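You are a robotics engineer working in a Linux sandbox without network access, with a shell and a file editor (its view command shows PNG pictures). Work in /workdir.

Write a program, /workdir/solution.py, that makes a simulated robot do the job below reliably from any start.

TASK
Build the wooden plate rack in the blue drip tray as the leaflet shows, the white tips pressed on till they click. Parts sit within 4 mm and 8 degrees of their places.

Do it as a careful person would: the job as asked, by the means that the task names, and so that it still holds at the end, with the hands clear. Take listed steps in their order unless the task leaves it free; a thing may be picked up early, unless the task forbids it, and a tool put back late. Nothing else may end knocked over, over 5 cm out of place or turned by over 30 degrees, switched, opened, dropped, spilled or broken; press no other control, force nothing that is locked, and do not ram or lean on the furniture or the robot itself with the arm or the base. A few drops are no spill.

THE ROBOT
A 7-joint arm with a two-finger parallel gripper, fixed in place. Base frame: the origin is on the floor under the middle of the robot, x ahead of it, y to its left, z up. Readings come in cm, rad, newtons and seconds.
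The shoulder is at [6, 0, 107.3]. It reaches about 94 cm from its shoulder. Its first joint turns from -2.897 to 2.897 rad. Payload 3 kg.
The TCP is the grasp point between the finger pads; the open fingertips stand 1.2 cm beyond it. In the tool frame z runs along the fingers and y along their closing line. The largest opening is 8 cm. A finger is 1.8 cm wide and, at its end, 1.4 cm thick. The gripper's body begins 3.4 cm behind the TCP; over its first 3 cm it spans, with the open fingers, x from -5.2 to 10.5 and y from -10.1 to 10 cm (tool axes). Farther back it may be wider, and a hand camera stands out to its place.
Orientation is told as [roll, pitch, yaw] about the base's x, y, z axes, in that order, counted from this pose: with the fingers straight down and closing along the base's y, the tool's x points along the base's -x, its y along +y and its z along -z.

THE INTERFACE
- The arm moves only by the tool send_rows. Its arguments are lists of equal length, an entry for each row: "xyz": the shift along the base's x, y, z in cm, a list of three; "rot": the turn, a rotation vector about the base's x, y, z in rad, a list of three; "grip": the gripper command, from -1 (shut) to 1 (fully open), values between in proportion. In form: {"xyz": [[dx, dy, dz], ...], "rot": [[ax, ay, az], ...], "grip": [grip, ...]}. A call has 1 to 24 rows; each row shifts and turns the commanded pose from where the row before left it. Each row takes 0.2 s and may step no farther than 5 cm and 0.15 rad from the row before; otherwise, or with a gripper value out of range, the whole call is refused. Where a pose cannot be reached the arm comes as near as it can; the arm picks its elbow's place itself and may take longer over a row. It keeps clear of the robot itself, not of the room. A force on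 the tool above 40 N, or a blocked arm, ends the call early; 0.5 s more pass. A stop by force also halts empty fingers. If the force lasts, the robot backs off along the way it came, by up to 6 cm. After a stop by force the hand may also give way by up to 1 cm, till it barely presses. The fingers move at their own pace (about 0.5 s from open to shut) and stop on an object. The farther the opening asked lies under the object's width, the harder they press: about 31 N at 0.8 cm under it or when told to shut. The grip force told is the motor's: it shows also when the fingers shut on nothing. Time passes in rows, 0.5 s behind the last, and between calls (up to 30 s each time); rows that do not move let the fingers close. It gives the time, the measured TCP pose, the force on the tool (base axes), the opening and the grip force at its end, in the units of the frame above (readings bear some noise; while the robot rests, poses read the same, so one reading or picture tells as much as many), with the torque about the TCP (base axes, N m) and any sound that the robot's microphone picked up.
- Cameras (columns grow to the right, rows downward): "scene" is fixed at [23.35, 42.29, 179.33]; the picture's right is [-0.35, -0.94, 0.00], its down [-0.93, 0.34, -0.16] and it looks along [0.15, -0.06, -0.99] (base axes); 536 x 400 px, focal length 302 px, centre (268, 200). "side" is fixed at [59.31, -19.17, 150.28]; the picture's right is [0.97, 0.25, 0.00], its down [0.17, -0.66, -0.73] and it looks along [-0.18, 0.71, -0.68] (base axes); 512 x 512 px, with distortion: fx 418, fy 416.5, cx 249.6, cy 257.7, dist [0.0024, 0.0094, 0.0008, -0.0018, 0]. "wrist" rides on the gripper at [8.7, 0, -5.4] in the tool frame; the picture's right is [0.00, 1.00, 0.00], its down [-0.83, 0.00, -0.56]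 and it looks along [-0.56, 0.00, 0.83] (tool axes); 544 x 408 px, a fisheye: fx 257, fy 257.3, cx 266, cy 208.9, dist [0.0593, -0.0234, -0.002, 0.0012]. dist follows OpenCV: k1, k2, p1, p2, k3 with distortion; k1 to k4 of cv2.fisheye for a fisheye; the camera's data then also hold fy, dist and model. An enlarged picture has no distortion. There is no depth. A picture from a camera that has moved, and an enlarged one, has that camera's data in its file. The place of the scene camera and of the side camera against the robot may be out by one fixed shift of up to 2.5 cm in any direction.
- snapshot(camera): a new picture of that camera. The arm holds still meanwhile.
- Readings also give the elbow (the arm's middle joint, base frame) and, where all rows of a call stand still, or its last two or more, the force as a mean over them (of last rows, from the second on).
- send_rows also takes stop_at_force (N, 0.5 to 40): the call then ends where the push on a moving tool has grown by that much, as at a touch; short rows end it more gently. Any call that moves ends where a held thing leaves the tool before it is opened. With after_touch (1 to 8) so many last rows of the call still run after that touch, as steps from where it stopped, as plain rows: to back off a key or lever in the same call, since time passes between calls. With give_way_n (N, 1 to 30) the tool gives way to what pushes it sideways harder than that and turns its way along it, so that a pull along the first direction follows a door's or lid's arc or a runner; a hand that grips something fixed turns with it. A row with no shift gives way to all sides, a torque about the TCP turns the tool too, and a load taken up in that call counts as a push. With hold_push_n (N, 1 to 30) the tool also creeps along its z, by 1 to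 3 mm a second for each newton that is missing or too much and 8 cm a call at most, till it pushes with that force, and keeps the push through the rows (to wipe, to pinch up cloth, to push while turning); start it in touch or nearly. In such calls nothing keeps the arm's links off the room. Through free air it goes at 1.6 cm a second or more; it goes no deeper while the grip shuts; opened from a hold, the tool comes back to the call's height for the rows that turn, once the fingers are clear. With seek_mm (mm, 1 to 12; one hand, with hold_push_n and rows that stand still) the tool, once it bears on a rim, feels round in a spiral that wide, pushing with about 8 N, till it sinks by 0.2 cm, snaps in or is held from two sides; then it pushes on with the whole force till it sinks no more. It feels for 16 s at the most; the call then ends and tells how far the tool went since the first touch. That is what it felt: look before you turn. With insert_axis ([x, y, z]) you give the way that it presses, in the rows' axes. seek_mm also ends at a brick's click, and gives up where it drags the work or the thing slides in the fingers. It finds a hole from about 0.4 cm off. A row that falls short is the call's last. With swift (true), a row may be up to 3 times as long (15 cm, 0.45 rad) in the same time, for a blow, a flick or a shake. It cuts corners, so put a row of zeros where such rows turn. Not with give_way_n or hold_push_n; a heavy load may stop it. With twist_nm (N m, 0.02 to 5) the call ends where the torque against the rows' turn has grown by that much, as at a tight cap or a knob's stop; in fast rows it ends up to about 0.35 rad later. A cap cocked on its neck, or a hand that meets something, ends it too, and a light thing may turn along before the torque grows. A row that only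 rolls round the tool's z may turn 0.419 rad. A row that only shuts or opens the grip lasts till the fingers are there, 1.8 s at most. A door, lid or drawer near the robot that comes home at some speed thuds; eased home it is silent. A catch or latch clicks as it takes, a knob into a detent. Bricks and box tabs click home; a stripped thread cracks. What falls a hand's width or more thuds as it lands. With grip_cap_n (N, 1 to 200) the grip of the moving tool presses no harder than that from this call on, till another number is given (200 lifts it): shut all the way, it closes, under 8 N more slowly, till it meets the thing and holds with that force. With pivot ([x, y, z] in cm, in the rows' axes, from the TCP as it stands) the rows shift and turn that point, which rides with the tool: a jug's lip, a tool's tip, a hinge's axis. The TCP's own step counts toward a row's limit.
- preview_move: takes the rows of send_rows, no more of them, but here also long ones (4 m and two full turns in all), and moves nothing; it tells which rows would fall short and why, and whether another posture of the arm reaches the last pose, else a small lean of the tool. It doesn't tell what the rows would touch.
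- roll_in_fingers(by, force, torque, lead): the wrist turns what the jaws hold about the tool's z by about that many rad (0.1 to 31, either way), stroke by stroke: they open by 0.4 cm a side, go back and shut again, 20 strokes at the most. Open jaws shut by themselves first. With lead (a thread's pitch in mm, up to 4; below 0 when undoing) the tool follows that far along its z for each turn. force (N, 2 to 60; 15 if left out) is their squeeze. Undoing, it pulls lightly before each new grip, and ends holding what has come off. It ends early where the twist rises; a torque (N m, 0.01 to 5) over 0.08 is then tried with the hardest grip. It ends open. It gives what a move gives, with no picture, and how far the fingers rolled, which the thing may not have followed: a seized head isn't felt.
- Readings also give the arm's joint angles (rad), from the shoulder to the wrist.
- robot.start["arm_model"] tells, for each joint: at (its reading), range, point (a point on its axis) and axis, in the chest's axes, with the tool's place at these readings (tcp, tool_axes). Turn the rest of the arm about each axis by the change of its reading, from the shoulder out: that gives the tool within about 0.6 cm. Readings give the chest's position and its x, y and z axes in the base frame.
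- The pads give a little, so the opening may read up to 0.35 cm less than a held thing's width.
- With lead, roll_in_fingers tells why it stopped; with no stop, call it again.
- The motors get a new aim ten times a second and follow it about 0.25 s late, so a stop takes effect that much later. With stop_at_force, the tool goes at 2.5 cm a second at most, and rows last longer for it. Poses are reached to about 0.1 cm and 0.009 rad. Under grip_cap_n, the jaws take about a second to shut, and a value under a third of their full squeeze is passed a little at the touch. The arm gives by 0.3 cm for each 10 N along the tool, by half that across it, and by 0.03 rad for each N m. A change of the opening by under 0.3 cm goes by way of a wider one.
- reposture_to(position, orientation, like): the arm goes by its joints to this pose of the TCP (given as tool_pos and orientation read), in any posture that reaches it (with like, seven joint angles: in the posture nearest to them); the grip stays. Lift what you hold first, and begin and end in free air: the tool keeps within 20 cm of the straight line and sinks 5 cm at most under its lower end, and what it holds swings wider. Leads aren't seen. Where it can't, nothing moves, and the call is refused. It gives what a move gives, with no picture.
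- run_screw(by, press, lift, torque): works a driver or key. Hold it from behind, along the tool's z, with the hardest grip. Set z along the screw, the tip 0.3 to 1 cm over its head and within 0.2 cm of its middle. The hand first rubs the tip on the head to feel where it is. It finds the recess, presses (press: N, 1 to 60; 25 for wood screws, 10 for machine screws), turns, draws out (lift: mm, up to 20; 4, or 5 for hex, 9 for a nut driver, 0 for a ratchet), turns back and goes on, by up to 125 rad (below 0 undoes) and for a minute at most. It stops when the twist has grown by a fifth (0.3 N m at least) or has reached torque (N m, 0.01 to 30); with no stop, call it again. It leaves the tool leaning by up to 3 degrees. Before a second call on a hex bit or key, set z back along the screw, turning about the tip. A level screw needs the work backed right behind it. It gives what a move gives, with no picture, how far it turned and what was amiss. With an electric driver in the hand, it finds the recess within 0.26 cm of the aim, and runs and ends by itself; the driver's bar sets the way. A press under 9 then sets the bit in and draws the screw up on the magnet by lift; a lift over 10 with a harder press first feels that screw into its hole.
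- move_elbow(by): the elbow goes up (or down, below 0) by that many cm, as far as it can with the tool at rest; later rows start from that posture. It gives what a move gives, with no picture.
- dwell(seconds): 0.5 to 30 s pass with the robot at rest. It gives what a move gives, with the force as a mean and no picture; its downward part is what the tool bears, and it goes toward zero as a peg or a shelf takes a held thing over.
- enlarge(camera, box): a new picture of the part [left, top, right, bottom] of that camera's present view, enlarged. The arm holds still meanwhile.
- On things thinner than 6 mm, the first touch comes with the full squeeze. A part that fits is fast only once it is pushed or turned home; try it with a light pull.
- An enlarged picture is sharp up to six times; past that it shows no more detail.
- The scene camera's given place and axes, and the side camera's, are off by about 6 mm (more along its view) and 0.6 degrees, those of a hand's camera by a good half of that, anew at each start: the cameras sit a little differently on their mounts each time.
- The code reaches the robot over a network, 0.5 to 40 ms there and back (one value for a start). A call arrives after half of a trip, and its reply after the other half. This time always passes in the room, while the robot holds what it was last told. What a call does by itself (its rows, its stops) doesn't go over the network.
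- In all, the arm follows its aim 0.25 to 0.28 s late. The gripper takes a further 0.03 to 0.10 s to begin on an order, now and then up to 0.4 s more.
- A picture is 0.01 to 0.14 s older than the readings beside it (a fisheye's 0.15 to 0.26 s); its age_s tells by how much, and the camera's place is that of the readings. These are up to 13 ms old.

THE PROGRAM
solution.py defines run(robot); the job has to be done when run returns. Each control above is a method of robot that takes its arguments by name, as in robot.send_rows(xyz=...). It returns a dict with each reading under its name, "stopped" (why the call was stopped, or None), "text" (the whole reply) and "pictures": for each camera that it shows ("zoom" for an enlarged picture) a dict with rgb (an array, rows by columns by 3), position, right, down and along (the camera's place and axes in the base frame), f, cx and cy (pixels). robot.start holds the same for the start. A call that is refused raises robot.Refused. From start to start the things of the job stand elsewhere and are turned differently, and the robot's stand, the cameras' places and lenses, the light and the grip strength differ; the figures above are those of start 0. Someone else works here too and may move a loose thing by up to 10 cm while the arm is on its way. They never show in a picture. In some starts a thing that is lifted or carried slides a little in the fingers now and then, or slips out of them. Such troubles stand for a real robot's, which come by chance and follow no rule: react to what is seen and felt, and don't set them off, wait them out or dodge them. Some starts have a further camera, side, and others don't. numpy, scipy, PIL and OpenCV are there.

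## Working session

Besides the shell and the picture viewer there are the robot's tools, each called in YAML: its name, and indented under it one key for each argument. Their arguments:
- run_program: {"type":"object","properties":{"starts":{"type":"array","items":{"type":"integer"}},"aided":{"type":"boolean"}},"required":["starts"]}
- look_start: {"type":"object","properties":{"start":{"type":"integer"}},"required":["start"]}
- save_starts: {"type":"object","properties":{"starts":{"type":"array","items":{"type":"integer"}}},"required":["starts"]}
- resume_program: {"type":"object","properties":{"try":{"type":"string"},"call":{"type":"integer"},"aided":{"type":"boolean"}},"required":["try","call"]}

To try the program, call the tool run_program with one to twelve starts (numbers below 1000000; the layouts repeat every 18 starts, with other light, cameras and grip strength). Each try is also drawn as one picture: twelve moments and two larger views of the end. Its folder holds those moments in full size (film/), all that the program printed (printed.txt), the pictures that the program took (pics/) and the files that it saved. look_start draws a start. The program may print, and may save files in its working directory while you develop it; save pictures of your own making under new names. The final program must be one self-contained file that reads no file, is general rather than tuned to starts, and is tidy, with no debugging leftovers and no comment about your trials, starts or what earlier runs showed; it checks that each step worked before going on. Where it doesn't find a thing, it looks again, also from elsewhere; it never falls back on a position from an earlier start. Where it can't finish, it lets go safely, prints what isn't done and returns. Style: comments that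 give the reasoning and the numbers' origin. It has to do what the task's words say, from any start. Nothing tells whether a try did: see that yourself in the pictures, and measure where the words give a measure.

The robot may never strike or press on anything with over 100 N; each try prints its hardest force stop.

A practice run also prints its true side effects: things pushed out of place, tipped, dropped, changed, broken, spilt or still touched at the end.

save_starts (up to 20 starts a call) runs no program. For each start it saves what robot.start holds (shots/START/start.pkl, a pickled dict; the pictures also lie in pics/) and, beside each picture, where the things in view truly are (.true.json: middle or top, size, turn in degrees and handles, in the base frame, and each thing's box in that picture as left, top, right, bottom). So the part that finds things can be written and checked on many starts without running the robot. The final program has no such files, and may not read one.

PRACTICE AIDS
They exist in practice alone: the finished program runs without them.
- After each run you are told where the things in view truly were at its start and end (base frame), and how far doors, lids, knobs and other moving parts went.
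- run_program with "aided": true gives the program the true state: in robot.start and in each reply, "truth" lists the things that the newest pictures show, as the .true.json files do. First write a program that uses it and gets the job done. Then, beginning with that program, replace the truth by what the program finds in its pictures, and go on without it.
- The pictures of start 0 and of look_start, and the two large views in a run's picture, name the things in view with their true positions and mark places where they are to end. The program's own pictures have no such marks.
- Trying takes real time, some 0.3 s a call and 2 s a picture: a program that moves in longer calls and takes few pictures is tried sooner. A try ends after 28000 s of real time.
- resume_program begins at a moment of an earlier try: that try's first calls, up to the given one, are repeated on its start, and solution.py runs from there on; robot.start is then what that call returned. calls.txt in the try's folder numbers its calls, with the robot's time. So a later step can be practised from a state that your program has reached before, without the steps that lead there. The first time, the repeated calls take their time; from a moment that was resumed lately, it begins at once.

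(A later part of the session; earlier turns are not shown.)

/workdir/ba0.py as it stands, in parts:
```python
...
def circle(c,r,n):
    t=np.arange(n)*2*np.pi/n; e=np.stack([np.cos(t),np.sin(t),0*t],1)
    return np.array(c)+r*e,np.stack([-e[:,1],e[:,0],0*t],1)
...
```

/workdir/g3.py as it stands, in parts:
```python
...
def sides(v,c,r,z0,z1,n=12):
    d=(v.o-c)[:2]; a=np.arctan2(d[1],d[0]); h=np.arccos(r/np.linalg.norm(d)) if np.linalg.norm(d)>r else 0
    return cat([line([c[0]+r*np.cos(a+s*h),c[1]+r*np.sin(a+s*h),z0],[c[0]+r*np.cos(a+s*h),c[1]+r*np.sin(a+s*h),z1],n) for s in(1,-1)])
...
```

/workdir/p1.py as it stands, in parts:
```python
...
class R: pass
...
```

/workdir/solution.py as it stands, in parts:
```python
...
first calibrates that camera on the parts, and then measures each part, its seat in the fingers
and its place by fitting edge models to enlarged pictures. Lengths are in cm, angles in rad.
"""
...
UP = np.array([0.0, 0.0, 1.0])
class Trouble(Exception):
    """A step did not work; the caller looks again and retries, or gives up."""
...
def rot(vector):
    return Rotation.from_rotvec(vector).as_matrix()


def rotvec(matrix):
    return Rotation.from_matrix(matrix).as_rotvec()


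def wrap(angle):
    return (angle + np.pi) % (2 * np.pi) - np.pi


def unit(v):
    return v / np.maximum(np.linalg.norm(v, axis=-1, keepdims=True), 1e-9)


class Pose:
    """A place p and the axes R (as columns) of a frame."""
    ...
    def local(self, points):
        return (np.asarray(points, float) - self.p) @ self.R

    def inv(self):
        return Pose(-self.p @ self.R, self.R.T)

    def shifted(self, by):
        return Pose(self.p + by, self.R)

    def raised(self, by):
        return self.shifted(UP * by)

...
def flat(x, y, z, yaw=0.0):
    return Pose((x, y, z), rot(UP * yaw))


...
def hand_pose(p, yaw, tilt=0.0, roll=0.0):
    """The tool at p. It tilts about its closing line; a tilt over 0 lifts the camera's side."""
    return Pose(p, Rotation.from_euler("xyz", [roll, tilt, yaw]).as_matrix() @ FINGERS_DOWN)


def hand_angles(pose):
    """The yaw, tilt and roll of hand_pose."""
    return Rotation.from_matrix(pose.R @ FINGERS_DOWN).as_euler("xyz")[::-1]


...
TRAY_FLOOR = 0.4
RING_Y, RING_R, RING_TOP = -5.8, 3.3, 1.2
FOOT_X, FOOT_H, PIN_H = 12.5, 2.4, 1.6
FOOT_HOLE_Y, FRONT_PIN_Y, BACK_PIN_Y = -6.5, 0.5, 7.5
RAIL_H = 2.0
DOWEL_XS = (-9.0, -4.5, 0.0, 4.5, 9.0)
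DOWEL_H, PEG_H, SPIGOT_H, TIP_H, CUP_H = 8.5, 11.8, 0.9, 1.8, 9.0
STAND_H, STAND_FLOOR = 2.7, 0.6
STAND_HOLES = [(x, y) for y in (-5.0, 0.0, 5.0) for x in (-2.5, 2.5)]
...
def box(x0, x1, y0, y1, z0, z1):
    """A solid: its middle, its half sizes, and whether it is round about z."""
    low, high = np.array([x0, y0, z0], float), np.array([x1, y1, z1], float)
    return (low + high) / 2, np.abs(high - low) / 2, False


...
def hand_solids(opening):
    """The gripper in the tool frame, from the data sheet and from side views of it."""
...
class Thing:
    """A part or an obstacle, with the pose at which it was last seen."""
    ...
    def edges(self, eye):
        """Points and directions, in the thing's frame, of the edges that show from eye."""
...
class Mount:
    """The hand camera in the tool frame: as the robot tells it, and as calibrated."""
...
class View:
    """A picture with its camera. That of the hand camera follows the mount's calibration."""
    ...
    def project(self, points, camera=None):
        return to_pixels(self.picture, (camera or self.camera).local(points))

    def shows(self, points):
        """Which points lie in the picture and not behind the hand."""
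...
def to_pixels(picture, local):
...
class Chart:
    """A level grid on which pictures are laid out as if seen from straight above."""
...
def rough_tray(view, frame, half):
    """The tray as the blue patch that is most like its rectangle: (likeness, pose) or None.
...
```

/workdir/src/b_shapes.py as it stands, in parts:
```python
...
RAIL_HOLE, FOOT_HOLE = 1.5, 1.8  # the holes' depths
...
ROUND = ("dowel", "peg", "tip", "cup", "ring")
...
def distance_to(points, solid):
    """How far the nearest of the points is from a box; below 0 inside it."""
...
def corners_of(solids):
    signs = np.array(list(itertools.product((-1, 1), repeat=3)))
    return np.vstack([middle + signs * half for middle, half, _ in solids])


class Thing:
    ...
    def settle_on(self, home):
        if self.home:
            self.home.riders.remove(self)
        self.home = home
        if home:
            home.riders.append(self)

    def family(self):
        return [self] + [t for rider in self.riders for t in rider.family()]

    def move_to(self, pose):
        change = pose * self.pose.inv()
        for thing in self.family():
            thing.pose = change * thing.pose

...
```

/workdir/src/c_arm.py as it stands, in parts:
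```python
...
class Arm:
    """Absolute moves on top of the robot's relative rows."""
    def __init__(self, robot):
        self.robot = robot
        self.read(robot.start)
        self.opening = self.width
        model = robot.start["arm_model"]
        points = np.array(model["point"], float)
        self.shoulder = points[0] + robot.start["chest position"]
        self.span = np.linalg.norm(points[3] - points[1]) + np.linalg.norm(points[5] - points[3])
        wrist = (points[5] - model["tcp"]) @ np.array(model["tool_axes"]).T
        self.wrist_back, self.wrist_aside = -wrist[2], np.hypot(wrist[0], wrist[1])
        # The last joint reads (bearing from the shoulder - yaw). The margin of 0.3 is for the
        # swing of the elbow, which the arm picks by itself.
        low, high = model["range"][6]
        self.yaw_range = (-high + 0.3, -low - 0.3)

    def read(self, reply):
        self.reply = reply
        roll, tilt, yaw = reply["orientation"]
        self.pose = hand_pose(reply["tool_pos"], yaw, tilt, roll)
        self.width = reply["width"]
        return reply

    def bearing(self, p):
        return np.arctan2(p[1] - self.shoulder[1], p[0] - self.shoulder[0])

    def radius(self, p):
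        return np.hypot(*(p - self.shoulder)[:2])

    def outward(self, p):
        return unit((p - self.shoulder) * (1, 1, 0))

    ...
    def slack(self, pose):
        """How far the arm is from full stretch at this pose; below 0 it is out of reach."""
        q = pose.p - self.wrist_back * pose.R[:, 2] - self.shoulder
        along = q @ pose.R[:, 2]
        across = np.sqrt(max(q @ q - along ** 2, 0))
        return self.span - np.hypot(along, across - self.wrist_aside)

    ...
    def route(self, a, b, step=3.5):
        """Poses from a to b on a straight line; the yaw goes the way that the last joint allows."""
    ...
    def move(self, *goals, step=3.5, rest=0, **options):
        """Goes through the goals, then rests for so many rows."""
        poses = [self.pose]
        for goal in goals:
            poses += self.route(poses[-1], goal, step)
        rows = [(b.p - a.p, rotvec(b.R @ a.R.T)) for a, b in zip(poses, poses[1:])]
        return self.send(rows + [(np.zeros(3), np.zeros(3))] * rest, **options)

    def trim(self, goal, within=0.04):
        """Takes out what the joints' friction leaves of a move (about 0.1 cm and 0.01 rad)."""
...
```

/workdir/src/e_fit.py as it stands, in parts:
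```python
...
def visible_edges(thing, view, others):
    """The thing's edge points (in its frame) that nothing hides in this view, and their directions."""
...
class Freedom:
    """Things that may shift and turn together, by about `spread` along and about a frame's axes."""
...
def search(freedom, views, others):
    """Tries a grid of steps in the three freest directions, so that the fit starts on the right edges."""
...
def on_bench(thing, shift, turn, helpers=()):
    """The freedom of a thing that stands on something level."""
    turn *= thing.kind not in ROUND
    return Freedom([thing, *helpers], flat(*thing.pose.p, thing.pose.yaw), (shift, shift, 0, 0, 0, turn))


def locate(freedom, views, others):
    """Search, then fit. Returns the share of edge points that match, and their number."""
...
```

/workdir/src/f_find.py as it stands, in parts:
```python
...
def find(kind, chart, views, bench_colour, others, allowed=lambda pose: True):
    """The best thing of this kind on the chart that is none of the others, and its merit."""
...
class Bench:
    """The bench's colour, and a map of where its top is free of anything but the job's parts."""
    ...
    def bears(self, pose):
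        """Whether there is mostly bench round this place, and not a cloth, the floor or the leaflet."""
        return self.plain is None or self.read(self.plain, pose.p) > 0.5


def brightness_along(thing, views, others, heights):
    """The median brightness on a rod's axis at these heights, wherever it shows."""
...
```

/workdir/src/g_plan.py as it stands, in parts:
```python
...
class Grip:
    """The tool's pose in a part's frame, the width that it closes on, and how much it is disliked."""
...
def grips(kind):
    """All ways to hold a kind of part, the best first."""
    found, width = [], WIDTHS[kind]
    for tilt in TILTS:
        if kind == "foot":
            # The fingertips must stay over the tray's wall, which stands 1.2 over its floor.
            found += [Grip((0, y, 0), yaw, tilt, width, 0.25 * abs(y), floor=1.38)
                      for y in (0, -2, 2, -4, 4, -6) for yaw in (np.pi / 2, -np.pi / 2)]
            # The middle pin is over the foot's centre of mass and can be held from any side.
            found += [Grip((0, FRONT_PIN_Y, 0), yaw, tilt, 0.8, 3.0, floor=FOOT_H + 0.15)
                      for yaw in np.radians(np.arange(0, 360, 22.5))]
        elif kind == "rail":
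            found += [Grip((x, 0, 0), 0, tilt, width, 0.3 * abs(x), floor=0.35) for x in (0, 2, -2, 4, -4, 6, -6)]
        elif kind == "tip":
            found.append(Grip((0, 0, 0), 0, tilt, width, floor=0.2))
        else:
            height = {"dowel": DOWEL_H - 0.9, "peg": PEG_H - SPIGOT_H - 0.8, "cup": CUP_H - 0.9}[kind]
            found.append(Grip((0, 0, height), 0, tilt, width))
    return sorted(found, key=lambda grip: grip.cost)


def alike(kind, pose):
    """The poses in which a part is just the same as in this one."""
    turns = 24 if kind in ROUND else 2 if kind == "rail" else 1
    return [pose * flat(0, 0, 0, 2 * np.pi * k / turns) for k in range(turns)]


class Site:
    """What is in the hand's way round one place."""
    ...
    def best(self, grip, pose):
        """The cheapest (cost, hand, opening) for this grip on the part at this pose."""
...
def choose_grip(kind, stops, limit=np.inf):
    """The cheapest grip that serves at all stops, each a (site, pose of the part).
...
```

```bash
cd /workdir && python3 - <<'E'
p='src/g_plan.py'; s=open(p).read()
s=s.replace('''            found += [Grip((0, FRONT_PIN_Y, 0), yaw, tilt, 0.8, 3.0, floor=FOOT_H + 0.15)
                      for yaw in np.radians(np.arange(0, 360, 22.5))]''','''            # The back pin is the last resort for a foot that is otherwise out of reach.
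            found += [Grip((0, y, 0), yaw, tilt, 0.8, cost, floor=FOOT_H + 0.15)
                      for y, cost in ((FRONT_PIN_Y, 3.0), (BACK_PIN_Y, 20.0))
                      for yaw in np.radians(np.arange(0, 360, 22.5))]''')
open(p,'w').write(s)
E
cat > src/h_eyes.py <<'E'
# ---------------------------------------------------------------------------------------------
# What is where

# The share of a model's edge points that lie on an edge is 0.4 to 0.9 where the thing is, and
# under 0.25 on other things. A find's merit is that share times its pattern's likeness.
MATCH, MERIT = 0.33, 0.2
LOOSE = ("stand", "rail", "foot", "cup", "tip")


class Scene:
    """The things on the bench, as far as the hand camera has shown them."""

    def __init__(self, robot, arm):
        self.robot, self.arm = robot, arm
        self.mount = Mount(arm.pose, robot.start["pictures"]["wrist"])
        self.things, self.tray, self.ring, self.bench = [], None, None, None

    def all(self, *kinds):
        return [t for t in self.things if t.kind in kinds]

    def snapshot(self):
        picture = self.robot.snapshot(camera="wrist")["pictures"]["wrist"]
        return View(picture, self.mount, self.arm.pose.p, self.arm.width)

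    def enlarge(self, points):
        """An enlarged picture of the square round these points."""
        whole = self.robot.start["pictures"]["wrist"]
        size = np.array(whole["rgb"].shape[1::-1])
        pixels = np.clip(to_pixels(whole, (self.arm.pose * self.mount.true).local(points)), 0, size)
        half = np.clip(np.ptp(pixels, axis=0).max() / 2, 45, size[1] / 2)
        middle = np.clip((pixels.min(0) + pixels.max(0)) / 2, half, size - half)
        corners = [int(v) for v in (*(middle - half), *(middle + half))]
        picture = self.robot.enlarge(camera="wrist", box=corners)["pictures"]["zoom"]
        return View(picture, self.mount, self.arm.pose.p, self.arm.width)

    def station(self, target, height, tilt=0.3, twist=0.0):
        """The hand's pose from which the camera, this high over the target, looks at it."""
        pose = hand_pose((0, 0, 0), self.arm.bearing(target) + twist, tilt)
        camera = pose * self.mount.true
        pose = pose.shifted(target + camera.R[:, 2] * height / camera.R[2, 2] - camera.p)
        while self.arm.slack(pose) < 3 and self.arm.radius(pose.p) > 40:
            pose = pose.shifted(-self.arm.outward(pose.p))
        return pose

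    def view_from(self, pose):
        """A picture from a pose that, like the present one, is high over all things."""
        if not self.arm.move(pose, rest=3):
            raise Trouble("the arm was stopped on its way to look")
        return self.snapshot()

    def sight_tray(self):
        """The tray's rough pose: from the first pictures, else by looking round."""
        arm, pictures = self.arm, self.robot.start["pictures"]
        # As a first guess, the bench is some 30 cm under the hand.
        level = flat(*arm.shoulder[:2], arm.pose.p[2] - 31)
        views = [View(pictures["wrist"], self.mount, arm.pose.p, arm.width), View(pictures["scene"])]
        sightings = sorted(filter(None, (rough_tray(v, level, 110) for v in views)), key=lambda s: -s[0])
        aims = [s[1].p for s in sightings] + [
            (level * flat(0, 0, 0, arm.bearing(arm.pose.p) + turn))((70, 0, 0)) for turn in (0, -0.7, -1.4, 0.7)]
        for aim in aims:
            view = self.view_from(self.station(aim, 42))
            seen = rough_tray(view, flat(*aim), 50)
            if seen and seen[0] > 0.3:
                if np.linalg.norm(seen[1].p - aim) > 8:
                    view = self.view_from(self.station(seen[1].p, 42))
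                    seen = rough_tray(view, flat(*seen[1].p), 40) or seen
                pose = seen[1]
                return view, pose * flat(0, 0, 0, np.pi * (pose.R[:, 1] @ arm.outward(pose.p) < 0))
        raise Trouble("the tray is not to be seen")

    def survey(self):
        """Finds the bench's height, calibrates the camera and finds all parts."""
        first, rough = self.sight_tray()
        views = [first] + [self.view_from(self.station(rough((x, -2, 0)), 38)) for x in (-28, 28)]
        views += [self.view_from(self.station(rough((0, -12, 1)), 30, tilt, twist))
                  for twist, tilt in ((-1.5, 0.45), (1.5, 0.45), (3.0, 0.1))]
        # The sight lines to the tray's middle meet at its true height.
        across, aims = [], []
        for view in views:
            seen = rough_tray(view, flat(*rough.p), 30)
            if seen and seen[0] > 0.4:
                way = unit(seen[1].p + UP - view.camera.p)
                across.append(np.eye(3) - np.outer(way, way))
                aims.append(across[-1] @ view.camera.p)
        middle = np.linalg.solve(sum(across, 0.01 * np.eye(3)), sum(aims, 0.01 * (rough.p + UP)))
        tray = self.tray = Thing("tray", Pose(middle - UP, rough.R))
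        search(Freedom([tray], tray.pose, (0.8, 0.8, 0.8, 0, 0, 0)), views, [])
        for widths in ((0.9, 0.6, 0.4), (0.4, 0.25, 0.15, 0.08)):
            share = fit([Freedom([tray], tray.pose, (1, 1, 1, 0, 0, 0.05))], views, [], self.mount, widths)[tray][0]
        if share < MATCH:
            raise Trouble("the tray's outline does not fit")
        self.mount.doubt = 0.2
        rings = [Thing("ring", tray.pose * flat(0, 0, 0, turn) * flat(0, RING_Y, 0)) for turn in (0, np.pi)]
        shares = [locate(on_bench(ring, 0.05, 0), views, [tray])[0] for ring in rings]
        tray.pose = tray.pose * flat(0, 0, 0, np.pi * np.argmax(shares))
        self.ring = Thing("ring", tray.pose * flat(0, RING_Y, 0), tray)
        self.things, self.bench = [tray, self.ring], Bench(tray, views)

        for kind in ("leaflet", "stand", "stand", "rail", "rail", "foot", "foot", "cup", "tip", "tip"):
            if kind == "tip" and self.bench.plain is None:
                self.bench.map(views, self.things)
            self.add(kind, views)
        self.calibrate()
        self.fill_stands(views)
        self.bench.map(views, self.things)

    def add(self, kind, views):
        """Finds one more thing of a kind; if need be in further pictures, which join the views."""
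        for x, y in ((None, None), (-32, 10), (32, 10), (-22, -18), (22, -18), (0, 5)):
            if x is not None:
                views.append(self.view_from(self.station(self.tray.pose((x, y, 0)), 36, 0.15)))
            thing, merit = find(kind, self.bench.chart, views, self.bench.colour, self.things, self.bench.bears)
            if merit > (0.15 if kind == "cup" else MERIT):
                return self.things.append(thing)
        if kind != "leaflet":
            raise Trouble(f"a {kind} is not to be seen")

    def calibrate(self):
        """Fits the camera's mount to close-ups of a rail's holes, taken from four sides."""
        rails = self.all("rail")
        aim = min((r.pose.p for r in rails), key=lambda p: np.linalg.norm(p - self.tray.pose.p))
        near = aim + [(x, y, 2) for x in (-10, 10) for y in (-10, 10)]
        views = []
        for twist, tilt in ((3.0, 0.1), (1.5, 0.45), (0.0, 0.0), (-1.5, 0.45)):
            if self.arm.move(self.station(aim, 27, tilt, twist), rest=3):
                views.append(self.enlarge(near))
        level = Freedom(rails + [self.tray], self.tray.pose, (0, 0, 0.5, 0, 0, 0))
        each = [on_bench(t, 0.5, 0.03) for t in rails] + [on_bench(self.tray, 0.5, 0.03, [self.ring])]
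        scores = fit([level] + each, views, self.things, self.mount, (0.2, 0.12, 0.08, 0.04, 0.03, 0.03))
        if max(scores[rail][0] for rail in rails) < 0.45:
            raise Trouble("the hand camera's calibration does not fit")
        self.bench.top = self.tray.pose.p[2]
        for thing in self.things:
            thing.pose = thing.pose.raised(self.bench.top - thing.pose.p[2])
        self.bench.chart.frame.p[2] = self.bench.top

    def fill_stands(self, views):
        """Notes the rods in the stands' holes. The two darkest are the pegs."""
        rods = [Thing("dowel", stand.pose * flat(x, y, STAND_FLOOR), stand)
                for stand in self.all("stand") for x, y in STAND_HOLES]
        shades = [brightness_along(rod, views, rods, np.arange(4, 8.2, 0.5))[0] for rod in rods]
        for rank, k in enumerate(np.argsort(shades)):
            self.things.append(Thing("peg" if rank < 2 else "dowel", rods[k].pose, rods[k].home))
            rods[k].settle_on(None)

    def measure(self, thing, views, shift=0.15):
        """Fits a standing thing's pose near where it was. If it does not match, it keeps the old one."""
        old = thing.pose
        helpers = [t for t in thing.riders if t.kind == "ring"]
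        share, count = locate(on_bench(thing, shift, 0.6 * shift / thing.size, helpers), views, self.things)
        if share < MATCH or count < 12:
            thing.move_to(old)
        return share, count

    def follow(self, thing, views):
        """Finds a loose thing anew within 13 cm of where it was. True if it is found."""
        others = [t for t in self.things if t is self.ring or t not in thing.family()]
        if thing is self.tray:
            seen = rough_tray(views[-1], flat(*thing.pose.p), 34)
            if not seen or seen[0] < 0.2:
                return False
            old, pose = thing.pose, seen[1]
            thing.move_to(pose * flat(0, 0, 0, np.pi * (pose.R[:, 0] @ old.R[:, 0] < 0)))
            if max(self.measure(thing, views, shift)[0] for shift in (0.8, 0.3)) < MATCH:
                thing.move_to(old)
                return False
            return True
        half = 13 + PATTERNS[thing.kind][3]
        chart = Chart(flat(*thing.pose.p[:2], self.bench.top), half, half, 0.2)
        found, merit = find(thing.kind, chart, views, self.bench.colour, others,
                            lambda pose: np.linalg.norm(pose.p - thing.pose.p) < 13 and self.bench.bears(pose))
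        if merit < (0.15 if thing.kind == "cup" else MERIT):
            return False
        # A stand looks the same turned half round, but its rods don't: take the nearer way.
        flipped = thing.kind != "foot" and found.pose.R[:, 0] @ thing.pose.R[:, 0] < 0
        thing.move_to(found.pose * flat(0, 0, 0, np.pi * flipped))
        return True

    def refresh(self, view):
        """Checks the loose things that the view shows well. Returns those that were moved or are gone."""
        changed = []
        for thing in [t for t in self.all("tray", *LOOSE) if t.home is None and t is not self.arm.held]:
            ray = thing.pose(thing.middle) - view.camera.p
            if np.linalg.norm(ray) > 42 or not view.shows(thing.corners()).any():
                continue
            old = thing.pose
            share, count = self.measure(thing, [view], 0.1)
            whole = count > 0.55 * len(thing.edges(old.local(view.camera.p))[0])
            if share >= MATCH or not whole:
                thing.move_to(old)  # measuring is left to a look that is aimed at the thing
            else:
                self.follow(thing, [view])
                changed.append(thing)
        return changed


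E
cat > src/i_job.py <<'E'
# ---------------------------------------------------------------------------------------------
# The job

class Place:
    """Where a part belongs. pose() follows its hosts; depth is how far it sinks into them."""

    def __init__(self, name, kind, hosts, pose, depth):
        self.name, self.kind, self.hosts, self.pose, self.depth = name, kind, hosts, pose, depth
        self.part = None


def upright(pose):
    """The least turn that stands a pose upright."""
    lean = np.cross(pose.R[:, 2], UP)
    return rot(unit(lean) * np.arctan2(np.linalg.norm(lean), pose.R[2, 2]))


class Job:
    def __init__(self, robot):
        self.robot = robot
        self.arm = Arm(robot)
        self.scene = Scene(robot, self.arm)
        self.places = []

    def site(self, part, pose):
        return Site(self.arm, self.scene.bench, self.scene.things, part, pose.p)

    # ----- moving

    def hang(self, hand):
        """How far the hand, or what it holds, reaches under the TCP."""
        arm = self.arm
        points = corners_of(sum(hand_solids(arm.opening), []))
        if arm.held:
            points = np.vstack([points, arm.seat(corners_of(arm.held.solids))])
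        return -(points @ hand.R[2]).min()

    def above(self, hand, extra=0.0):
        """The pose over this one at which the hand and its load pass over all things."""
        things = [t for t in self.scene.things if t.kind != "leaflet" and t is not self.arm.held]
        top = max(max(t.corners()[:, 2].max() for t in things), self.scene.bench.top + PEG_H + STAND_FLOOR)
        return hand.raised(max(top + self.hang(hand) + 2.5 + extra - hand.p[2], 0))

    def travel(self, goal):
        """Goes up, across and to rest over the goal; nearer the robot, if reach or leaflet demand it."""
        arm = self.arm
        start, end = self.above(arm.pose), self.above(goal)
        leaflet = np.vstack([t.points()[::3] for t in self.scene.all("leaflet")] + [np.zeros((0, 3))])
        solids = hand_solids(arm.opening)[1]
        if arm.held:
            load = arm.seat(corners_of(arm.held.solids))
            solids = solids + [box(*np.stack([load.min(0), load.max(0)], 1).ravel())]
        for inset in (0, 6, 12, 20):
            stops = [start] + [p.shifted(-inset * arm.outward(p.p)) for p in (start, end) if inset] + [end]
            way = [p for a, b in zip(stops, stops[1:]) for p in arm.route(a, b)]
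            if all(arm.slack(p) > 0.3 and min(distance_to(p.local(leaflet), s) for s in solids) > 1.0
                   for p in way[:-1]):
                break
        # The arm follows 0.25 s late and so cuts corners: it is to be clear before it turns off.
        if start.p[2] > arm.pose.p[2] + 0.5:
            stops = [start] + stops
        if not arm.move(*stops, rest=3):
            raise Trouble(f"the arm was stopped on its way ({arm.reply['stopped']})")

    def feel_down(self, goal, force, fine):
        """Goes to the goal and gives up at a touch; over the last `fine` cm at 1 cm a second."""
        arm = self.arm
        if arm.pose.p[2] - goal.p[2] > fine + 0.3 and not arm.move(goal.raised(fine), step=0.5, stop_at_force=force):
            return False
        return arm.move(goal, step=0.2, rest=1, stop_at_force=force)

    # ----- picking

    def sight(self, part, view):
        """Measures a part that is to be picked. False if it isn't where it was."""
        scene = self.scene
        if part.home and part.home.kind == "stand":
            scene.measure(part.home, [view])
        share, count = scene.measure(part, [view], 0.1 if part.home else 0.2)
        note("sight", part.kind, share, count)
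        return share >= MATCH and count >= 12

    def pick(self, part, goal):
        """Takes the part with a grip that also serves at the goal."""
        arm, scene = self.arm, self.scene
        looked_from = None
        for _ in range(5):
            _, grip, hand, opening = choose_grip(part.kind, [(self.site(part, p), p) for p in (part.pose, goal())])
            if grip is None:
                raise Trouble(f"there is no way to take the {part.kind}")
            arm.opening = opening
            if looked_from is not None and np.linalg.norm((hand.p - looked_from)[:2]) < 3:
                if np.linalg.norm(rotvec(hand.R @ arm.pose.R.T)) < 0.05:
                    break
            self.travel(hand)
            view = scene.snapshot()
            scene.refresh(view)
            looked_from = hand.p if self.sight(part, view) else None
            if looked_from is None and np.linalg.norm((part.pose.p - hand.p)[:2]) < 3 + abs(grip.pose.p[:2]).sum():
                self.look_for(part)
        else:
            raise Trouble(f"the {part.kind} does not stay in sight")
        note("pick", part.kind, grip.pose.p, hand_angles(grip.pose), opening, arm.slack(hand), arm.twist(hand))
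        in_part = part.pose.inv() * hand
        near = hand.raised(part.corners()[:, 2].max() + 2.2 - hand.p[2])
        if not (arm.move(self.above(hand), near, step=2.0, rest=1) and arm.trim(near, 0.06)
                and self.feel_down(hand, 5, 0.6)):
            raise Trouble(f"the hand touched something on its way to the {part.kind}")
        arm.grip(0.0)
        note("grip", arm.width, arm.reply["grasp_force"], arm.reply["contact_force"], hand.local(arm.pose.p))
        if abs(arm.width - grip.width + 0.1) > 0.35:
            arm.grip(opening)
            raise Trouble(f"the fingers did not close on the {part.kind}")
        # The fingers have centred the part between them.
        seat = arm.pose.inv() * part.pose
        seat.p[1] = in_part.inv().p[1]
        part.settle_on(None)
        arm.hold(part, seat)
        return grip

    def look_for(self, part):
        raise Trouble("lost")

    # ----- placing

    def check_seat(self, views):
        """Measures how the held part sits in the fingers, where it may have slid."""
        arm, part = self.arm, self.arm.held
        tool, results = views[-1].tool, []
        for spread in ((0.1, 0.03, 0.1, 0.005, 0.015, 0.01), (0.5, 0.03, 0.7, 0.005, 0.12, 0.01)):
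            part.pose = tool * arm.seat
            share, count = locate(Freedom([part], tool, spread), views, self.scene.things)
            results.append((share, tool.inv() * part.pose))
        share, seat = results[results[1][0] > results[0][0] + 0.06]
        note("seat", part.kind, [(r[0], r[1].p - arm.seat.p, rotvec(r[1].R @ arm.seat.R.T)) for r in results], count)
        if share < MATCH:
            raise Trouble(f"the {part.kind} does not show in the fingers")
        arm.hold(part, seat)

    def hand_for(self, pose):
        """The best pose of the hand that puts the held part there, and the opening to let go with."""
        arm, part = self.arm, self.arm.held
        grip = Grip((0, 0, 0), 0, 0, arm.width + 0.1)
        grip.pose = arm.seat.inv()
        cost, hand, opening = self.site(part, pose).best(grip, pose)
        if hand is None:
            raise Trouble(f"the {part.kind} cannot be put down as it is held")
        return hand, opening

    def aim(self, pose):
        """The pose of the hand nearest to the present one that puts the held part there."""
        arm, part = self.arm, self.arm.held
        now = arm.pose * arm.seat
        if part.kind in ROUND:
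            pose = Pose(pose.p, pose.R @ rot(UP * Pose(R=pose.R.T @ upright(now) @ now.R).yaw))
        else:
            pose = max(alike(part.kind, pose), key=lambda p: p.R[:, 0] @ now.R[:, 0])
        return pose * arm.seat.inv()

    def measure_hosts(self, place, views):
        for host in place.hosts:
            old = host.pose
            r = self.scene.measure(host, views, 0.1)
            note("host", host.kind, r, old.local(host.pose.p), wrap(host.pose.yaw - old.yaw))

    def put(self, place):
        arm, scene, part = self.arm, self.scene, self.arm.held
        hand, opening = self.hand_for(place.pose())
        self.travel(hand)
        view = scene.snapshot()
        scene.refresh(view)
        self.check_seat([view])
        self.measure_hosts(place, [view])
        hand = self.aim(place.pose())
        # From 2 cm over the mouth, the camera sees past the part's lower end into it.
        if not arm.move(self.above(hand), hand.raised(place.depth + 2.0), step=2.0, rest=3):
            raise Trouble(f"the {part.kind} touched something over its place")
        near = np.vstack([part.corners(), place.pose()([(x, y, 0) for x in (-2.5, 2.5) for y in (-2.5, 2.5)])])
        views = [scene.snapshot() if part.kind in ("foot", "rail") else scene.enlarge(near)]
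        self.check_seat(views)
        self.measure_hosts(place, views)
        hand = self.aim(place.pose())
        mouth = hand.raised(place.depth + 0.4)
        arm.move(mouth, step=0.8, rest=1)
        arm.trim(mouth, 0.03)
        note("mouth", mouth.local(arm.pose.p), rotvec(arm.pose.R @ mouth.R.T), arm.reply["contact_force"])
        self.feel_down(hand.raised(-0.8), 20 if part.kind == "tip" else 6, 9)
        note("down", arm.pose.p - hand.p, arm.reply["text"][:600])
        short = arm.pose.p[2] - hand.p[2]
        if short > 0.6 * place.depth and place.depth:
            raise Trouble(f"the {part.kind} did not go in")
        arm.move(arm.pose.raised(0.15))
        arm.hold(None)
        arm.grip(opening)
        part.pose = place.pose()
        part.settle_on(place.hosts[0] if place.hosts else None)
        self.travel(arm.pose)
        view = scene.snapshot()
        old = part.pose
        r = locate(Freedom([part], part.pose, (0.1, 0.1, 0.3, 0, 0, 0.005)), [view], scene.things)
        note("after", r, old.local(part.pose.p), wrap(part.pose.yaw - old.yaw))
        part.pose = Pose((*part.pose.p[:2], old.p[2]), part.pose.R)

    # ----- the steps

    def install(self, place):
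        free = [t for t in self.scene.all(place.kind) if all(t is not p.part for p in self.places)]
        goal = place.pose()

        def cost(part):
            return (choose_grip(part.kind, [(self.site(part, p), p) for p in (part.pose, goal)])[0]
                    + 0.05 * np.linalg.norm(part.pose.p - goal.p))
        part = min(free, key=cost)
        note("=====", place.name, self.arm.reply["clock"])
        self.pick(part, place.pose)
        self.put(place)
        place.part = part

    def lay_out(self):
        """The places, in the leaflet's order."""
        tray, ring = self.scene.tray, self.scene.ring

        def on(host, x, y, z):
            return lambda: host().pose * flat(x, y, z)

        feet = [Place(f"{name} foot", "foot", [tray], on(lambda: tray, x, 0, TRAY_FLOOR), 1.2)
                for name, x in (("left", -FOOT_X), ("right", FOOT_X))]
        yield from feet
        feet = [place.part for place in feet]

        def across(y):
            left, right = (foot.pose((0, y, FOOT_H)) for foot in feet)
            return flat(*(left + right) / 2, np.arctan2(*(right - left)[1::-1]))

        rails = {name: Place(f"{name} rail", "rail", feet, functools.partial(across, y), PIN_H)
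                 for name, y in (("front", FRONT_PIN_Y), ("back", BACK_PIN_Y))}
        yield from rails.values()
        for name in ("back", "front"):
            rail = rails[name].part
            for k, x in enumerate(DOWEL_XS):
                yield Place(f"dowel {k + 1} of the {name} rail", "dowel", [rail],
                            on(lambda rail=rail: rail, x, 0, RAIL_H - RAIL_HOLE), RAIL_HOLE)
        pegs = [Place(f"{name} peg", "peg", [foot], on(lambda foot=foot: foot, 0, FOOT_HOLE_Y, FOOT_H - FOOT_HOLE), FOOT_HOLE)
                for name, foot in zip(("left", "right"), feet)]
        yield from pegs
        for name, peg in zip(("left", "right"), pegs):
            yield Place(f"{name} tip", "tip", [peg.part], on(lambda peg=peg: peg.part, 0, 0, PEG_H - SPIGOT_H), SPIGOT_H)
        yield Place("cup", "cup", [tray], on(lambda: ring, 0, 0, TRAY_FLOOR), RING_TOP - TRAY_FLOOR)

    def build(self):
        self.scene.survey()
        for place in self.lay_out():
            self.places.append(place)
            self.install(place)


E
python3 - <<'E'
p='/workdir/src/c_arm.py'; s=open(p).read()
s=s.replace('''        self.robot = robot
        self.read(robot.start)''','''        self.robot = robot
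        self.held = self.seat = None  # the part in the fingers, and its pose in the tool frame
        self.read(robot.start)''')
s=s.replace('''        self.width = reply["width"]
        return reply
''','''        self.width = reply["width"]
        self.hold(self.held, self.seat)
        return reply

    def hold(self, part, seat=None):
        self.held, self.seat = part, seat
        if part:
            part.move_to(self.pose * seat)
''')
open(p,'w').write(s)
E
cat > dbg.py <<'E'

import time, pickle, traceback, os
np.set_printoptions(precision=2,suppress=True,linewidth=250)
def _f(x):
    if isinstance(x,(float,np.floating)): return f'{x:.2f}'
    if isinstance(x,np.ndarray): return '['+' '.join(f'{v:.3f}' if abs(v)<.1 else f'{v:.2f}' for v in x.ravel())+']'
    if isinstance(x,(list,tuple)): return '('+' '.join(_f(v) for v in x)+')'
    return str(x)
LOG=open('notes.txt','w')
def note(*a): LOG.write(f'{Spy.n:3d} '+' '.join(_f(x) for x in a)+'\n'); LOG.flush()
class Spy:
    n=0; views=[]; job=None; recs=[]
    def __init__(s,r): s.r=r; s.start=r.start; s.Refused=r.Refused
    def flush(s):
        for n,v in Spy.views:
            sc=Spy.job.scene; im=np.ascontiguousarray(v.picture['rgb'][:,:,::-1]).copy()
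            for t in sc.things:
                P,_=visible_edges(t,v,sc.things)
                for u,w in v.project(t.pose(P)): cv2.circle(im,(int(round(u*16)),int(round(w*16))),8,(0,0,255),-1,cv2.LINE_AA,4)
            cv2.imwrite(f'o{n:04d}.jpg',im)
            Spy.recs.append((n,v.picture,v.tool.p,v.opening,(sc.mount.told.p,sc.mount.told.R,sc.mount.true.p,sc.mount.true.R),[(t.kind,t.pose.p,t.pose.R,sc.things.index(t.home) if t.home in sc.things else -1) for t in sc.things],sc.things.index(sc.arm.held) if sc.arm.held in sc.things else -1))
        Spy.views=[]
    def __getattr__(s,k):
        f=getattr(s.r,k)
        def g(**kw):
            if k not in('snapshot','enlarge'): s.flush()
            Spy.n+=1; r=f(**kw)
            if r.get('stopped') : note('   stopped:',r['stopped'])
            extra=set(r)-{'stopped','text','clock','tool_pos','orientation','contact_force','torque','width','grasp_force','joint angles','elbow','pictures','chest position','chest axes','mean force','truth'}
            if extra: note('   extra',{k:r[k] for k in extra})
            return r
        return g
_vi=View.__init__
def _init(s,*a,**k):
    _vi(s,*a,**k)
    if s.mount and Spy.n: Spy.views.append((Spy.n,s))
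View.__init__=_init
def run(robot):
    t0=time.time(); spy=Spy(robot); job=Spy.job=Job(spy)
    try: job.build()
    except Exception: traceback.print_exc(limit=-3,file=LOG); print(traceback.format_exc(limit=-1))
    spy.flush(); pickle.dump(Spy.recs,open('recs.pkl','wb')); LOG.flush()
    print('done',sum(p.part is not None for p in job.places),'real',round(time.time()-t0),'cpu',round(time.process_time()))
E
cat src/*.py dbg.py > solution.py; python3 p1.py | sed -n 7p; python3 -c "import ast;ast.parse(open('solution.py').read())"
```

```text
6: F 0.7>2.5(t0.00 y-2 o3.8) F 24.7>inf r0.3/0.00 r1.3/0.00 c2.7/-0.50 t0.0/0.00 tinf p0.0/0.00 p0.0/0.00  1.0
```

run_program:
  starts: [15,13,9]

```text
start 15: the program ran to its end; ended at 72 s after 31 calls; force stops 0; side effects: prack foot0 is still touched; picture: runs/011_start15/film.png
truly, at the start (base frame, cm): blue drip tray middle [44.8, 52.2, 74.8], turned -48.0 degrees; rack foot middle [22.6, 60.1, 76.0], turned -38.0 degrees; rack rail middle [36.3, 28.3, 75.0], turned -43.0 degrees; pale dowel middle [11.1, 67.2, 78.8], turned -54.0 degrees; pale dowel middle [14.0, 63.1, 78.8], turned -54.0 degrees; pale dowel middle [15.1, 70.1, 78.8], turned -54.0 degrees; pale dowel middle [18.1, 66.1, 78.8], turned -54.0 degrees; pale dowel middle [19.2, 73.1, 78.8], turned -54.0 degrees; dark peg middle [22.1, 69.0, 80.5], turned -54.0 degrees; rack foot middle [58.2, 37.5, 76.0], turned -40.0 degrees; rack rail middle [32.3, 39.9, 75.0], turned -41.0 degrees; pale dowel middle [55.7, 26.6, 78.8], turned -61.0 degrees; pale dowel middle [58.2, 22.2, 78.8], turned -61.0 degrees; pale dowel middle [60.1, 29.0, 78.8], turned -61.0 degrees; pale dowel middle [62.5, 24.6, 78.8], turned -61.0 degrees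; pale dowel middle [64.5, 31.4, 78.8], turned -61.0 degrees
truly, at the end (base frame, cm): blue drip tray middle [44.8, 52.2, 74.8], turned -48.0 degrees; rack foot middle [36.4, 61.3, 90.7], turned -48.0 degrees; rack rail middle [36.3, 28.3, 75.0], turned -43.0 degrees; pale dowel middle [11.1, 67.2, 78.8], turned -54.0 degrees; pale dowel middle [14.0, 63.1, 78.8], turned -54.0 degrees; pale dowel middle [15.1, 70.1, 78.8], turned -54.0 degrees; pale dowel middle [18.1, 66.1, 78.8], turned -54.0 degrees; pale dowel middle [19.2, 73.1, 78.8], turned -54.0 degrees; dark peg middle [22.1, 69.0, 80.5], turned -54.0 degrees; rack foot middle [58.2, 37.5, 76.0], turned -40.0 degrees; rack rail middle [32.3, 39.9, 75.0], turned -41.0 degrees; pale dowel middle [55.7, 26.6, 78.8], turned -61.0 degrees; pale dowel middle [58.2, 22.2, 78.8], turned -61.0 degrees; pale dowel middle [60.1, 29.0, 78.8], turned -61.0 degrees; pale dowel middle [62.5, 24.6, 78.8], turned -61.0 degrees; pale dowel middle [64.5, 31.4, 78.8], turned -61.0 degrees
Traceback (most recent call last):
  File "solution.py", line 1317, in check_seat
    share, seat = results[results[1][0] > results[0][0] + 0.06]
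                  ~~~~~~~^^^^^^^^^^^^^^^^^^^^^^^^^^^^^^^^^^^^^^
TypeError: list indices must be integers or slices, not numpy.bool

done 0 real 129 cpu 19

start 13: the program ran to its end; ended at 67 s after 28 calls; force stops 0; side effects: prack foot0 is still touched; picture: runs/011_start13/film.png
truly, at the start (base frame, cm): blue drip tray middle [53.5, 46.0, 74.8], turned -45.0 degrees; rack foot middle [39.1, 62.7, 76.0], turned -43.0 degrees; rack rail middle [26.4, 43.1, 75.0], turned 137.0 degrees; pale dowel middle [19.8, 57.6, 78.8], turned -38.0 degrees; pale dowel middle [23.7, 54.5, 78.8], turned -38.0 degrees; pale dowel middle [22.9, 61.6, 78.8], turned -38.0 degrees; pale dowel middle [26.8, 58.4, 78.8], turned -38.0 degrees; pale dowel middle [26.0, 65.5, 78.8], turned -38.0 degrees; dark peg middle [30.0, 62.4, 80.5], turned -38.0 degrees; rack foot middle [70.3, 32.9, 76.0], turned -35.0 degrees; rack rail middle [40.1, 39.0, 75.0], turned -45.0 degrees; pale dowel middle [70.0, 22.2, 78.8], turned -39.0 degrees; pale dowel middle [73.9, 19.1, 78.8], turned -39.0 degrees; pale dowel middle [73.2, 26.1, 78.8], turned -39.0 degrees; pale dowel middle [77.1, 22.9, 78.8], turned -39.0 degrees; pale dowel middle [76.4, 30.0, 78.8], turned -39.0 degrees
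truly, at the end (base frame, cm): blue drip tray middle [53.5, 46.0, 74.8], turned -45.0 degrees; rack foot middle [44.7, 54.7, 90.9], turned -44.0 degrees; rack rail middle [26.4, 43.1, 75.0], turned 137.0 degrees; pale dowel middle [19.8, 57.6, 78.8], turned -38.0 degrees; pale dowel middle [23.7, 54.5, 78.8], turned -38.0 degrees; pale dowel middle [22.9, 61.6, 78.8], turned -38.0 degrees; pale dowel middle [26.8, 58.4, 78.8], turned -38.0 degrees; pale dowel middle [26.0, 65.5, 78.8], turned -38.0 degrees; dark peg middle [30.0, 62.4, 80.5], turned -38.0 degrees; rack foot middle [70.3, 32.9, 76.0], turned -35.0 degrees; rack rail middle [40.1, 39.0, 75.0], turned -45.0 degrees; pale dowel middle [70.0, 22.2, 78.8], turned -39.0 degrees; pale dowel middle [73.9, 19.1, 78.8], turned -39.0 degrees; pale dowel middle [73.2, 26.1, 78.8], turned -39.0 degrees; pale dowel middle [77.1, 22.9, 78.8], turned -39.0 degrees; pale dowel middle [76.4, 30.0, 78.8], turned -39.0 degrees
Traceback (most recent call last):
  File "solution.py", line 1317, in check_seat
    share, seat = results[results[1][0] > results[0][0] + 0.06]
                  ~~~~~~~^^^^^^^^^^^^^^^^^^^^^^^^^^^^^^^^^^^^^^
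TypeError: list indices must be integers or slices, not numpy.bool

done 0 real 122 cpu 19

start 9: the program ran to its end; ended at 64 s after 27 calls; force stops 0; side effects: prack foot0 is still touched; picture: runs/011_start9/film.png
truly, at the start (base frame, cm): blue drip tray middle [53.2, 47.9, 74.8], turned -48.0 degrees; rack foot middle [42.2, 68.2, 76.0], turned -47.0 degrees; rack rail middle [23.7, 48.0, 75.0], turned -42.0 degrees; pale dowel middle [19.1, 59.9, 78.8], turned -41.0 degrees; pale dowel middle [22.9, 56.6, 78.8], turned -41.0 degrees; pale dowel middle [22.4, 63.7, 78.8], turned -41.0 degrees; pale dowel middle [26.2, 60.4, 78.8], turned -41.0 degrees; pale dowel middle [25.7, 67.4, 78.8], turned -41.0 degrees; dark peg middle [29.4, 64.1, 80.5], turned -41.0 degrees; rack foot middle [65.3, 31.8, 76.0], turned -45.0 degrees; rack rail middle [43.8, 35.9, 75.0], turned -41.0 degrees; pale dowel middle [61.1, 20.4, 78.8], turned -41.0 degrees; pale dowel middle [64.9, 17.1, 78.8], turned -41.0 degrees; pale dowel middle [64.4, 24.2, 78.8], turned -41.0 degrees; pale dowel middle [68.2, 20.8, 78.8], turned -41.0 degrees; pale dowel middle [67.7, 27.9, 78.8], turned -41.0 degrees
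truly, at the end (base frame, cm): blue drip tray middle [53.2, 47.9, 74.8], turned -48.0 degrees; rack foot middle [42.2, 68.2, 76.0], turned -47.0 degrees; rack rail middle [23.7, 48.0, 75.0], turned -42.0 degrees; pale dowel middle [19.1, 59.9, 78.8], turned -41.0 degrees; pale dowel middle [22.9, 56.6, 78.8], turned -41.0 degrees; pale dowel middle [22.4, 63.7, 78.8], turned -41.0 degrees; pale dowel middle [26.2, 60.4, 78.8], turned -41.0 degrees; pale dowel middle [25.7, 67.4, 78.8], turned -41.0 degrees; dark peg middle [29.4, 64.1, 80.5], turned -41.0 degrees; rack foot middle [65.3, 31.8, 76.0], turned -45.0 degrees; rack rail middle [43.8, 35.9, 75.0], turned -41.0 degrees; pale dowel middle [61.1, 20.4, 78.8], turned -41.0 degrees; pale dowel middle [64.9, 17.1, 78.8], turned -41.0 degrees; pale dowel middle [64.4, 24.2, 78.8], turned -41.0 degrees; pale dowel middle [68.2, 20.8, 78.8], turned -41.0 degrees; pale dowel middle [67.7, 27.9, 78.8], turned -41.0 degrees
Traceback (most recent call last):
  File "solution.py", line 1330, in hand_for
    raise Trouble(f"the {part.kind} cannot be put down as it is held")
<run_path>.Trouble: the foot cannot be put down as it is held

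done 0 real 111 cpu 18
```

```bash
cd /workdir && cat runs/011_start{15,13,9}/notes.txt | grep -v '^ \+\(File\|self\|share\|~\|raise\|hand\)'; ls runs/011_start13; cat runs/011_start13/calls.txt | tr '\n' ';'
```

```text
  1    extra {"joints allow a turn about the tool's z of": [2.094, -3.665]}
  2    extra {'taken': ''}
  3    extra {"joints allow a turn about the tool's z of": [2.269, -3.84]}
  4    extra {'taken': ''}
  5    extra {"joints allow a turn about the tool's z of": [2.269, -3.665]}
  6    extra {'taken': ''}
  7    extra {"joints allow a turn about the tool's z of": [1.047, -4.712]}
  8    extra {'taken': ''}
  9    extra {"joints allow a turn about the tool's z of": [3.142, -2.443]}
 10    extra {'taken': ''}
 11    extra {"joints allow a turn about the tool's z of": [5.236, -0.698]}
 12    extra {'taken': ''}
 13    extra {"joints allow a turn about the tool's z of": [5.061, -0.698]}
 14    extra {'1.98 times; it has an f, cx and cy of its own': ''}
 15    extra {"joints allow a turn about the tool's z of": [2.967, -2.618]}
 16    extra {'1.71 times; it has an f, cx and cy of its own': ''}
 17    extra {"joints allow a turn about the tool's z of": [2.618, -4.363]}
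 18    extra {'2.18 times; it has an f, cx and cy of its own': ''}
 19    extra {"joints allow a turn about the tool's z of": [1.047, -4.538]}
 20    extra {'1.79 times; it has an f, cx and cy of its own': ''}
 20 ===== left foot 52.00
 21    extra {"joints allow a turn about the tool's z of": [3.491, -3.491]}
 22    extra {"joints allow a turn about the tool's z of": [3.491, -3.491]}
 23    extra {'taken': ''}
 23 sight foot 0.70 254.00
 23 pick foot [0.000 0.50 3.75] [2.75 0.000 0.000] 2.60 17.20 0.79
 24    extra {"joints allow a turn about the tool's z of": [3.491, -3.491]}
 25    extra {"joints allow a turn about the tool's z of": [3.491, -3.491]}
 26    extra {"joints allow a turn about the tool's z of": [3.491, -3.491]}
 27    extra {"joints allow a turn about the tool's z of": [3.491, -3.491]}
 28    extra {"joints allow a turn about the tool's z of": [3.491, -3.491]}
 29    extra {"joints allow a turn about the tool's z of": [3.491, -3.491]}
 29 grip 0.67 32.00 (-0.50 0.00 0.00) [0.093 0.015 -0.045]
 30    extra {"joints allow a turn about the tool's z of": [3.316, -3.316]}
 31    extra {'taken': ''}
Traceback (most recent call last):
TypeError: list indices must be integers or slices, not numpy.bool
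  1    extra {"joints allow a turn about the tool's z of": [2.094, -3.84]}
  2    extra {'taken': ''}
  3    extra {"joints allow a turn about the tool's z of": [2.094, -4.014]}
  4    extra {'taken': ''}
  5    extra {"joints allow a turn about the tool's z of": [2.269, -3.84]}
  6    extra {'taken': ''}
  7    extra {"joints allow a turn about the tool's z of": [1.047, -4.712]}
  8    extra {'taken': ''}
  9    extra {"joints allow a turn about the tool's z of": [2.967, -2.793]}
 10    extra {'taken': ''}
 11    extra {"joints allow a turn about the tool's z of": [5.061, -1.222]}
 12    extra {'taken': ''}
 13    extra {"joints allow a turn about the tool's z of": [5.061, -1.222]}
 14    extra {'1.99 times; it has an f, cx and cy of its own': ''}
 15    extra {"joints allow a turn about the tool's z of": [2.967, -2.793]}
 16    extra {'1.70 times; it has an f, cx and cy of its own': ''}
 17    extra {"joints allow a turn about the tool's z of": [2.618, -3.665]}
 18    extra {'2.15 times; it has an f, cx and cy of its own': ''}
 19    extra {"joints allow a turn about the tool's z of": [1.047, -5.585]}
 20    extra {'1.72 times; it has an f, cx and cy of its own': ''}
 20 ===== left foot 52.10
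 21    extra {"joints allow a turn about the tool's z of": [2.094, -4.363]}
 22    extra {'taken': ''}
 22 sight foot 0.65 199.00
 22 pick foot [0.000 0.000 2.58] [1.57 0.000 0.000] 3.80 9.03 -0.28
 23    extra {"joints allow a turn about the tool's z of": [2.094, -4.363]}
 24    extra {"joints allow a turn about the tool's z of": [2.094, -4.363]}
 25    extra {"joints allow a turn about the tool's z of": [2.094, -4.363]}
 26    extra {"joints allow a turn about the tool's z of": [2.094, -4.363]}
 26 grip 1.93 35.10 (0.10 -1.00 0.20) [-0.013 0.007 0.002]
 27    extra {"joints allow a turn about the tool's z of": [1.92, -4.363]}
 28    extra {'taken': ''}
Traceback (most recent call last):
TypeError: list indices must be integers or slices, not numpy.bool
  1    extra {"joints allow a turn about the tool's z of": [2.269, -3.665]}
  2    extra {'taken': ''}
  3    extra {"joints allow a turn about the tool's z of": [2.269, -3.84]}
  4    extra {'taken': ''}
  5    extra {"joints allow a turn about the tool's z of": [2.443, -3.665]}
  6    extra {'taken': ''}
  7    extra {"joints allow a turn about the tool's z of": [1.222, -4.712]}
  8    extra {'taken': ''}
  9    extra {"joints allow a turn about the tool's z of": [4.014, -2.618]}
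 10    extra {'taken': ''}
 11    extra {"joints allow a turn about the tool's z of": [5.585, -1.222]}
 12    extra {'taken': ''}
 13    extra {"joints allow a turn about the tool's z of": [5.236, -0.698]}
 14    extra {'2.01 times; it has an f, cx and cy of its own': ''}
 15    extra {"joints allow a turn about the tool's z of": [2.967, -2.618]}
 16    extra {'1.72 times; it has an f, cx and cy of its own': ''}
 17    extra {"joints allow a turn about the tool's z of": [2.094, -4.363]}
 18    extra {'2.15 times; it has an f, cx and cy of its own': ''}
 19    extra {"joints allow a turn about the tool's z of": [1.047, -4.712]}
 20    extra {'1.70 times; it has an f, cx and cy of its own': ''}
 20 ===== left foot 50.70
 21    extra {"joints allow a turn about the tool's z of": [1.92, -4.189]}
 22    extra {'taken': ''}
 22 sight foot 0.67 199.00
 22 pick foot [0.000 0.000 2.58] [1.57 0.000 0.000] 3.80 2.85 -0.33
 23    extra {"joints allow a turn about the tool's z of": [1.92, -4.189]}
 24    extra {"joints allow a turn about the tool's z of": [1.92, -4.189]}
 25    extra {"joints allow a turn about the tool's z of": [1.92, -4.189]}
 26    extra {"joints allow a turn about the tool's z of": [1.92, -4.189]}
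 27    extra {"joints allow a turn about the tool's z of": [1.92, -4.189]}
 27 grip 1.91 34.90 (-0.20 -0.80 0.30) [-0.028 0.018 0.089]
Traceback (most recent call last):
<run_path>.Trouble: the foot cannot be put down as it is held
calls.txt
film
film.png
notes.txt
o0002.jpg
o0004.jpg
o0006.jpg
o0008.jpg
o0010.jpg
o0012.jpg
o0014.jpg
o0016.jpg
o0018.jpg
o0020.jpg
o0022.jpg
o0028.jpg
pics
printed.txt
recs.pkl
solution.py
1 3.5 s send_rows;2 3.5 s snapshot;3 6.3 s send_rows;4 6.3 s snapshot;5 10.4 s send_rows;6 10.4 s snapshot;7 13.3 s send_rows;8 13.3 s snapshot;9 18.7 s send_rows;10 18.7 s snapshot;11 22.4 s send_rows;12 22.4 s snapshot;13 40.4 s send_rows;14 40.4 s enlarge;15 44.1 s send_rows;16 44.1 s enlarge;17 48.1 s send_rows;18 48.1 s enlarge;19 52.1 s send_rows;20 52.1 s enlarge;21 57.9 s send_rows;22 57.9 s snapshot;23 60.1 s send_rows;24 62.0 s send_rows;25 63.3 s send_rows;26 64.4 s send_rows;27 67.4 s send_rows;28 67.4 s snapshot;
```

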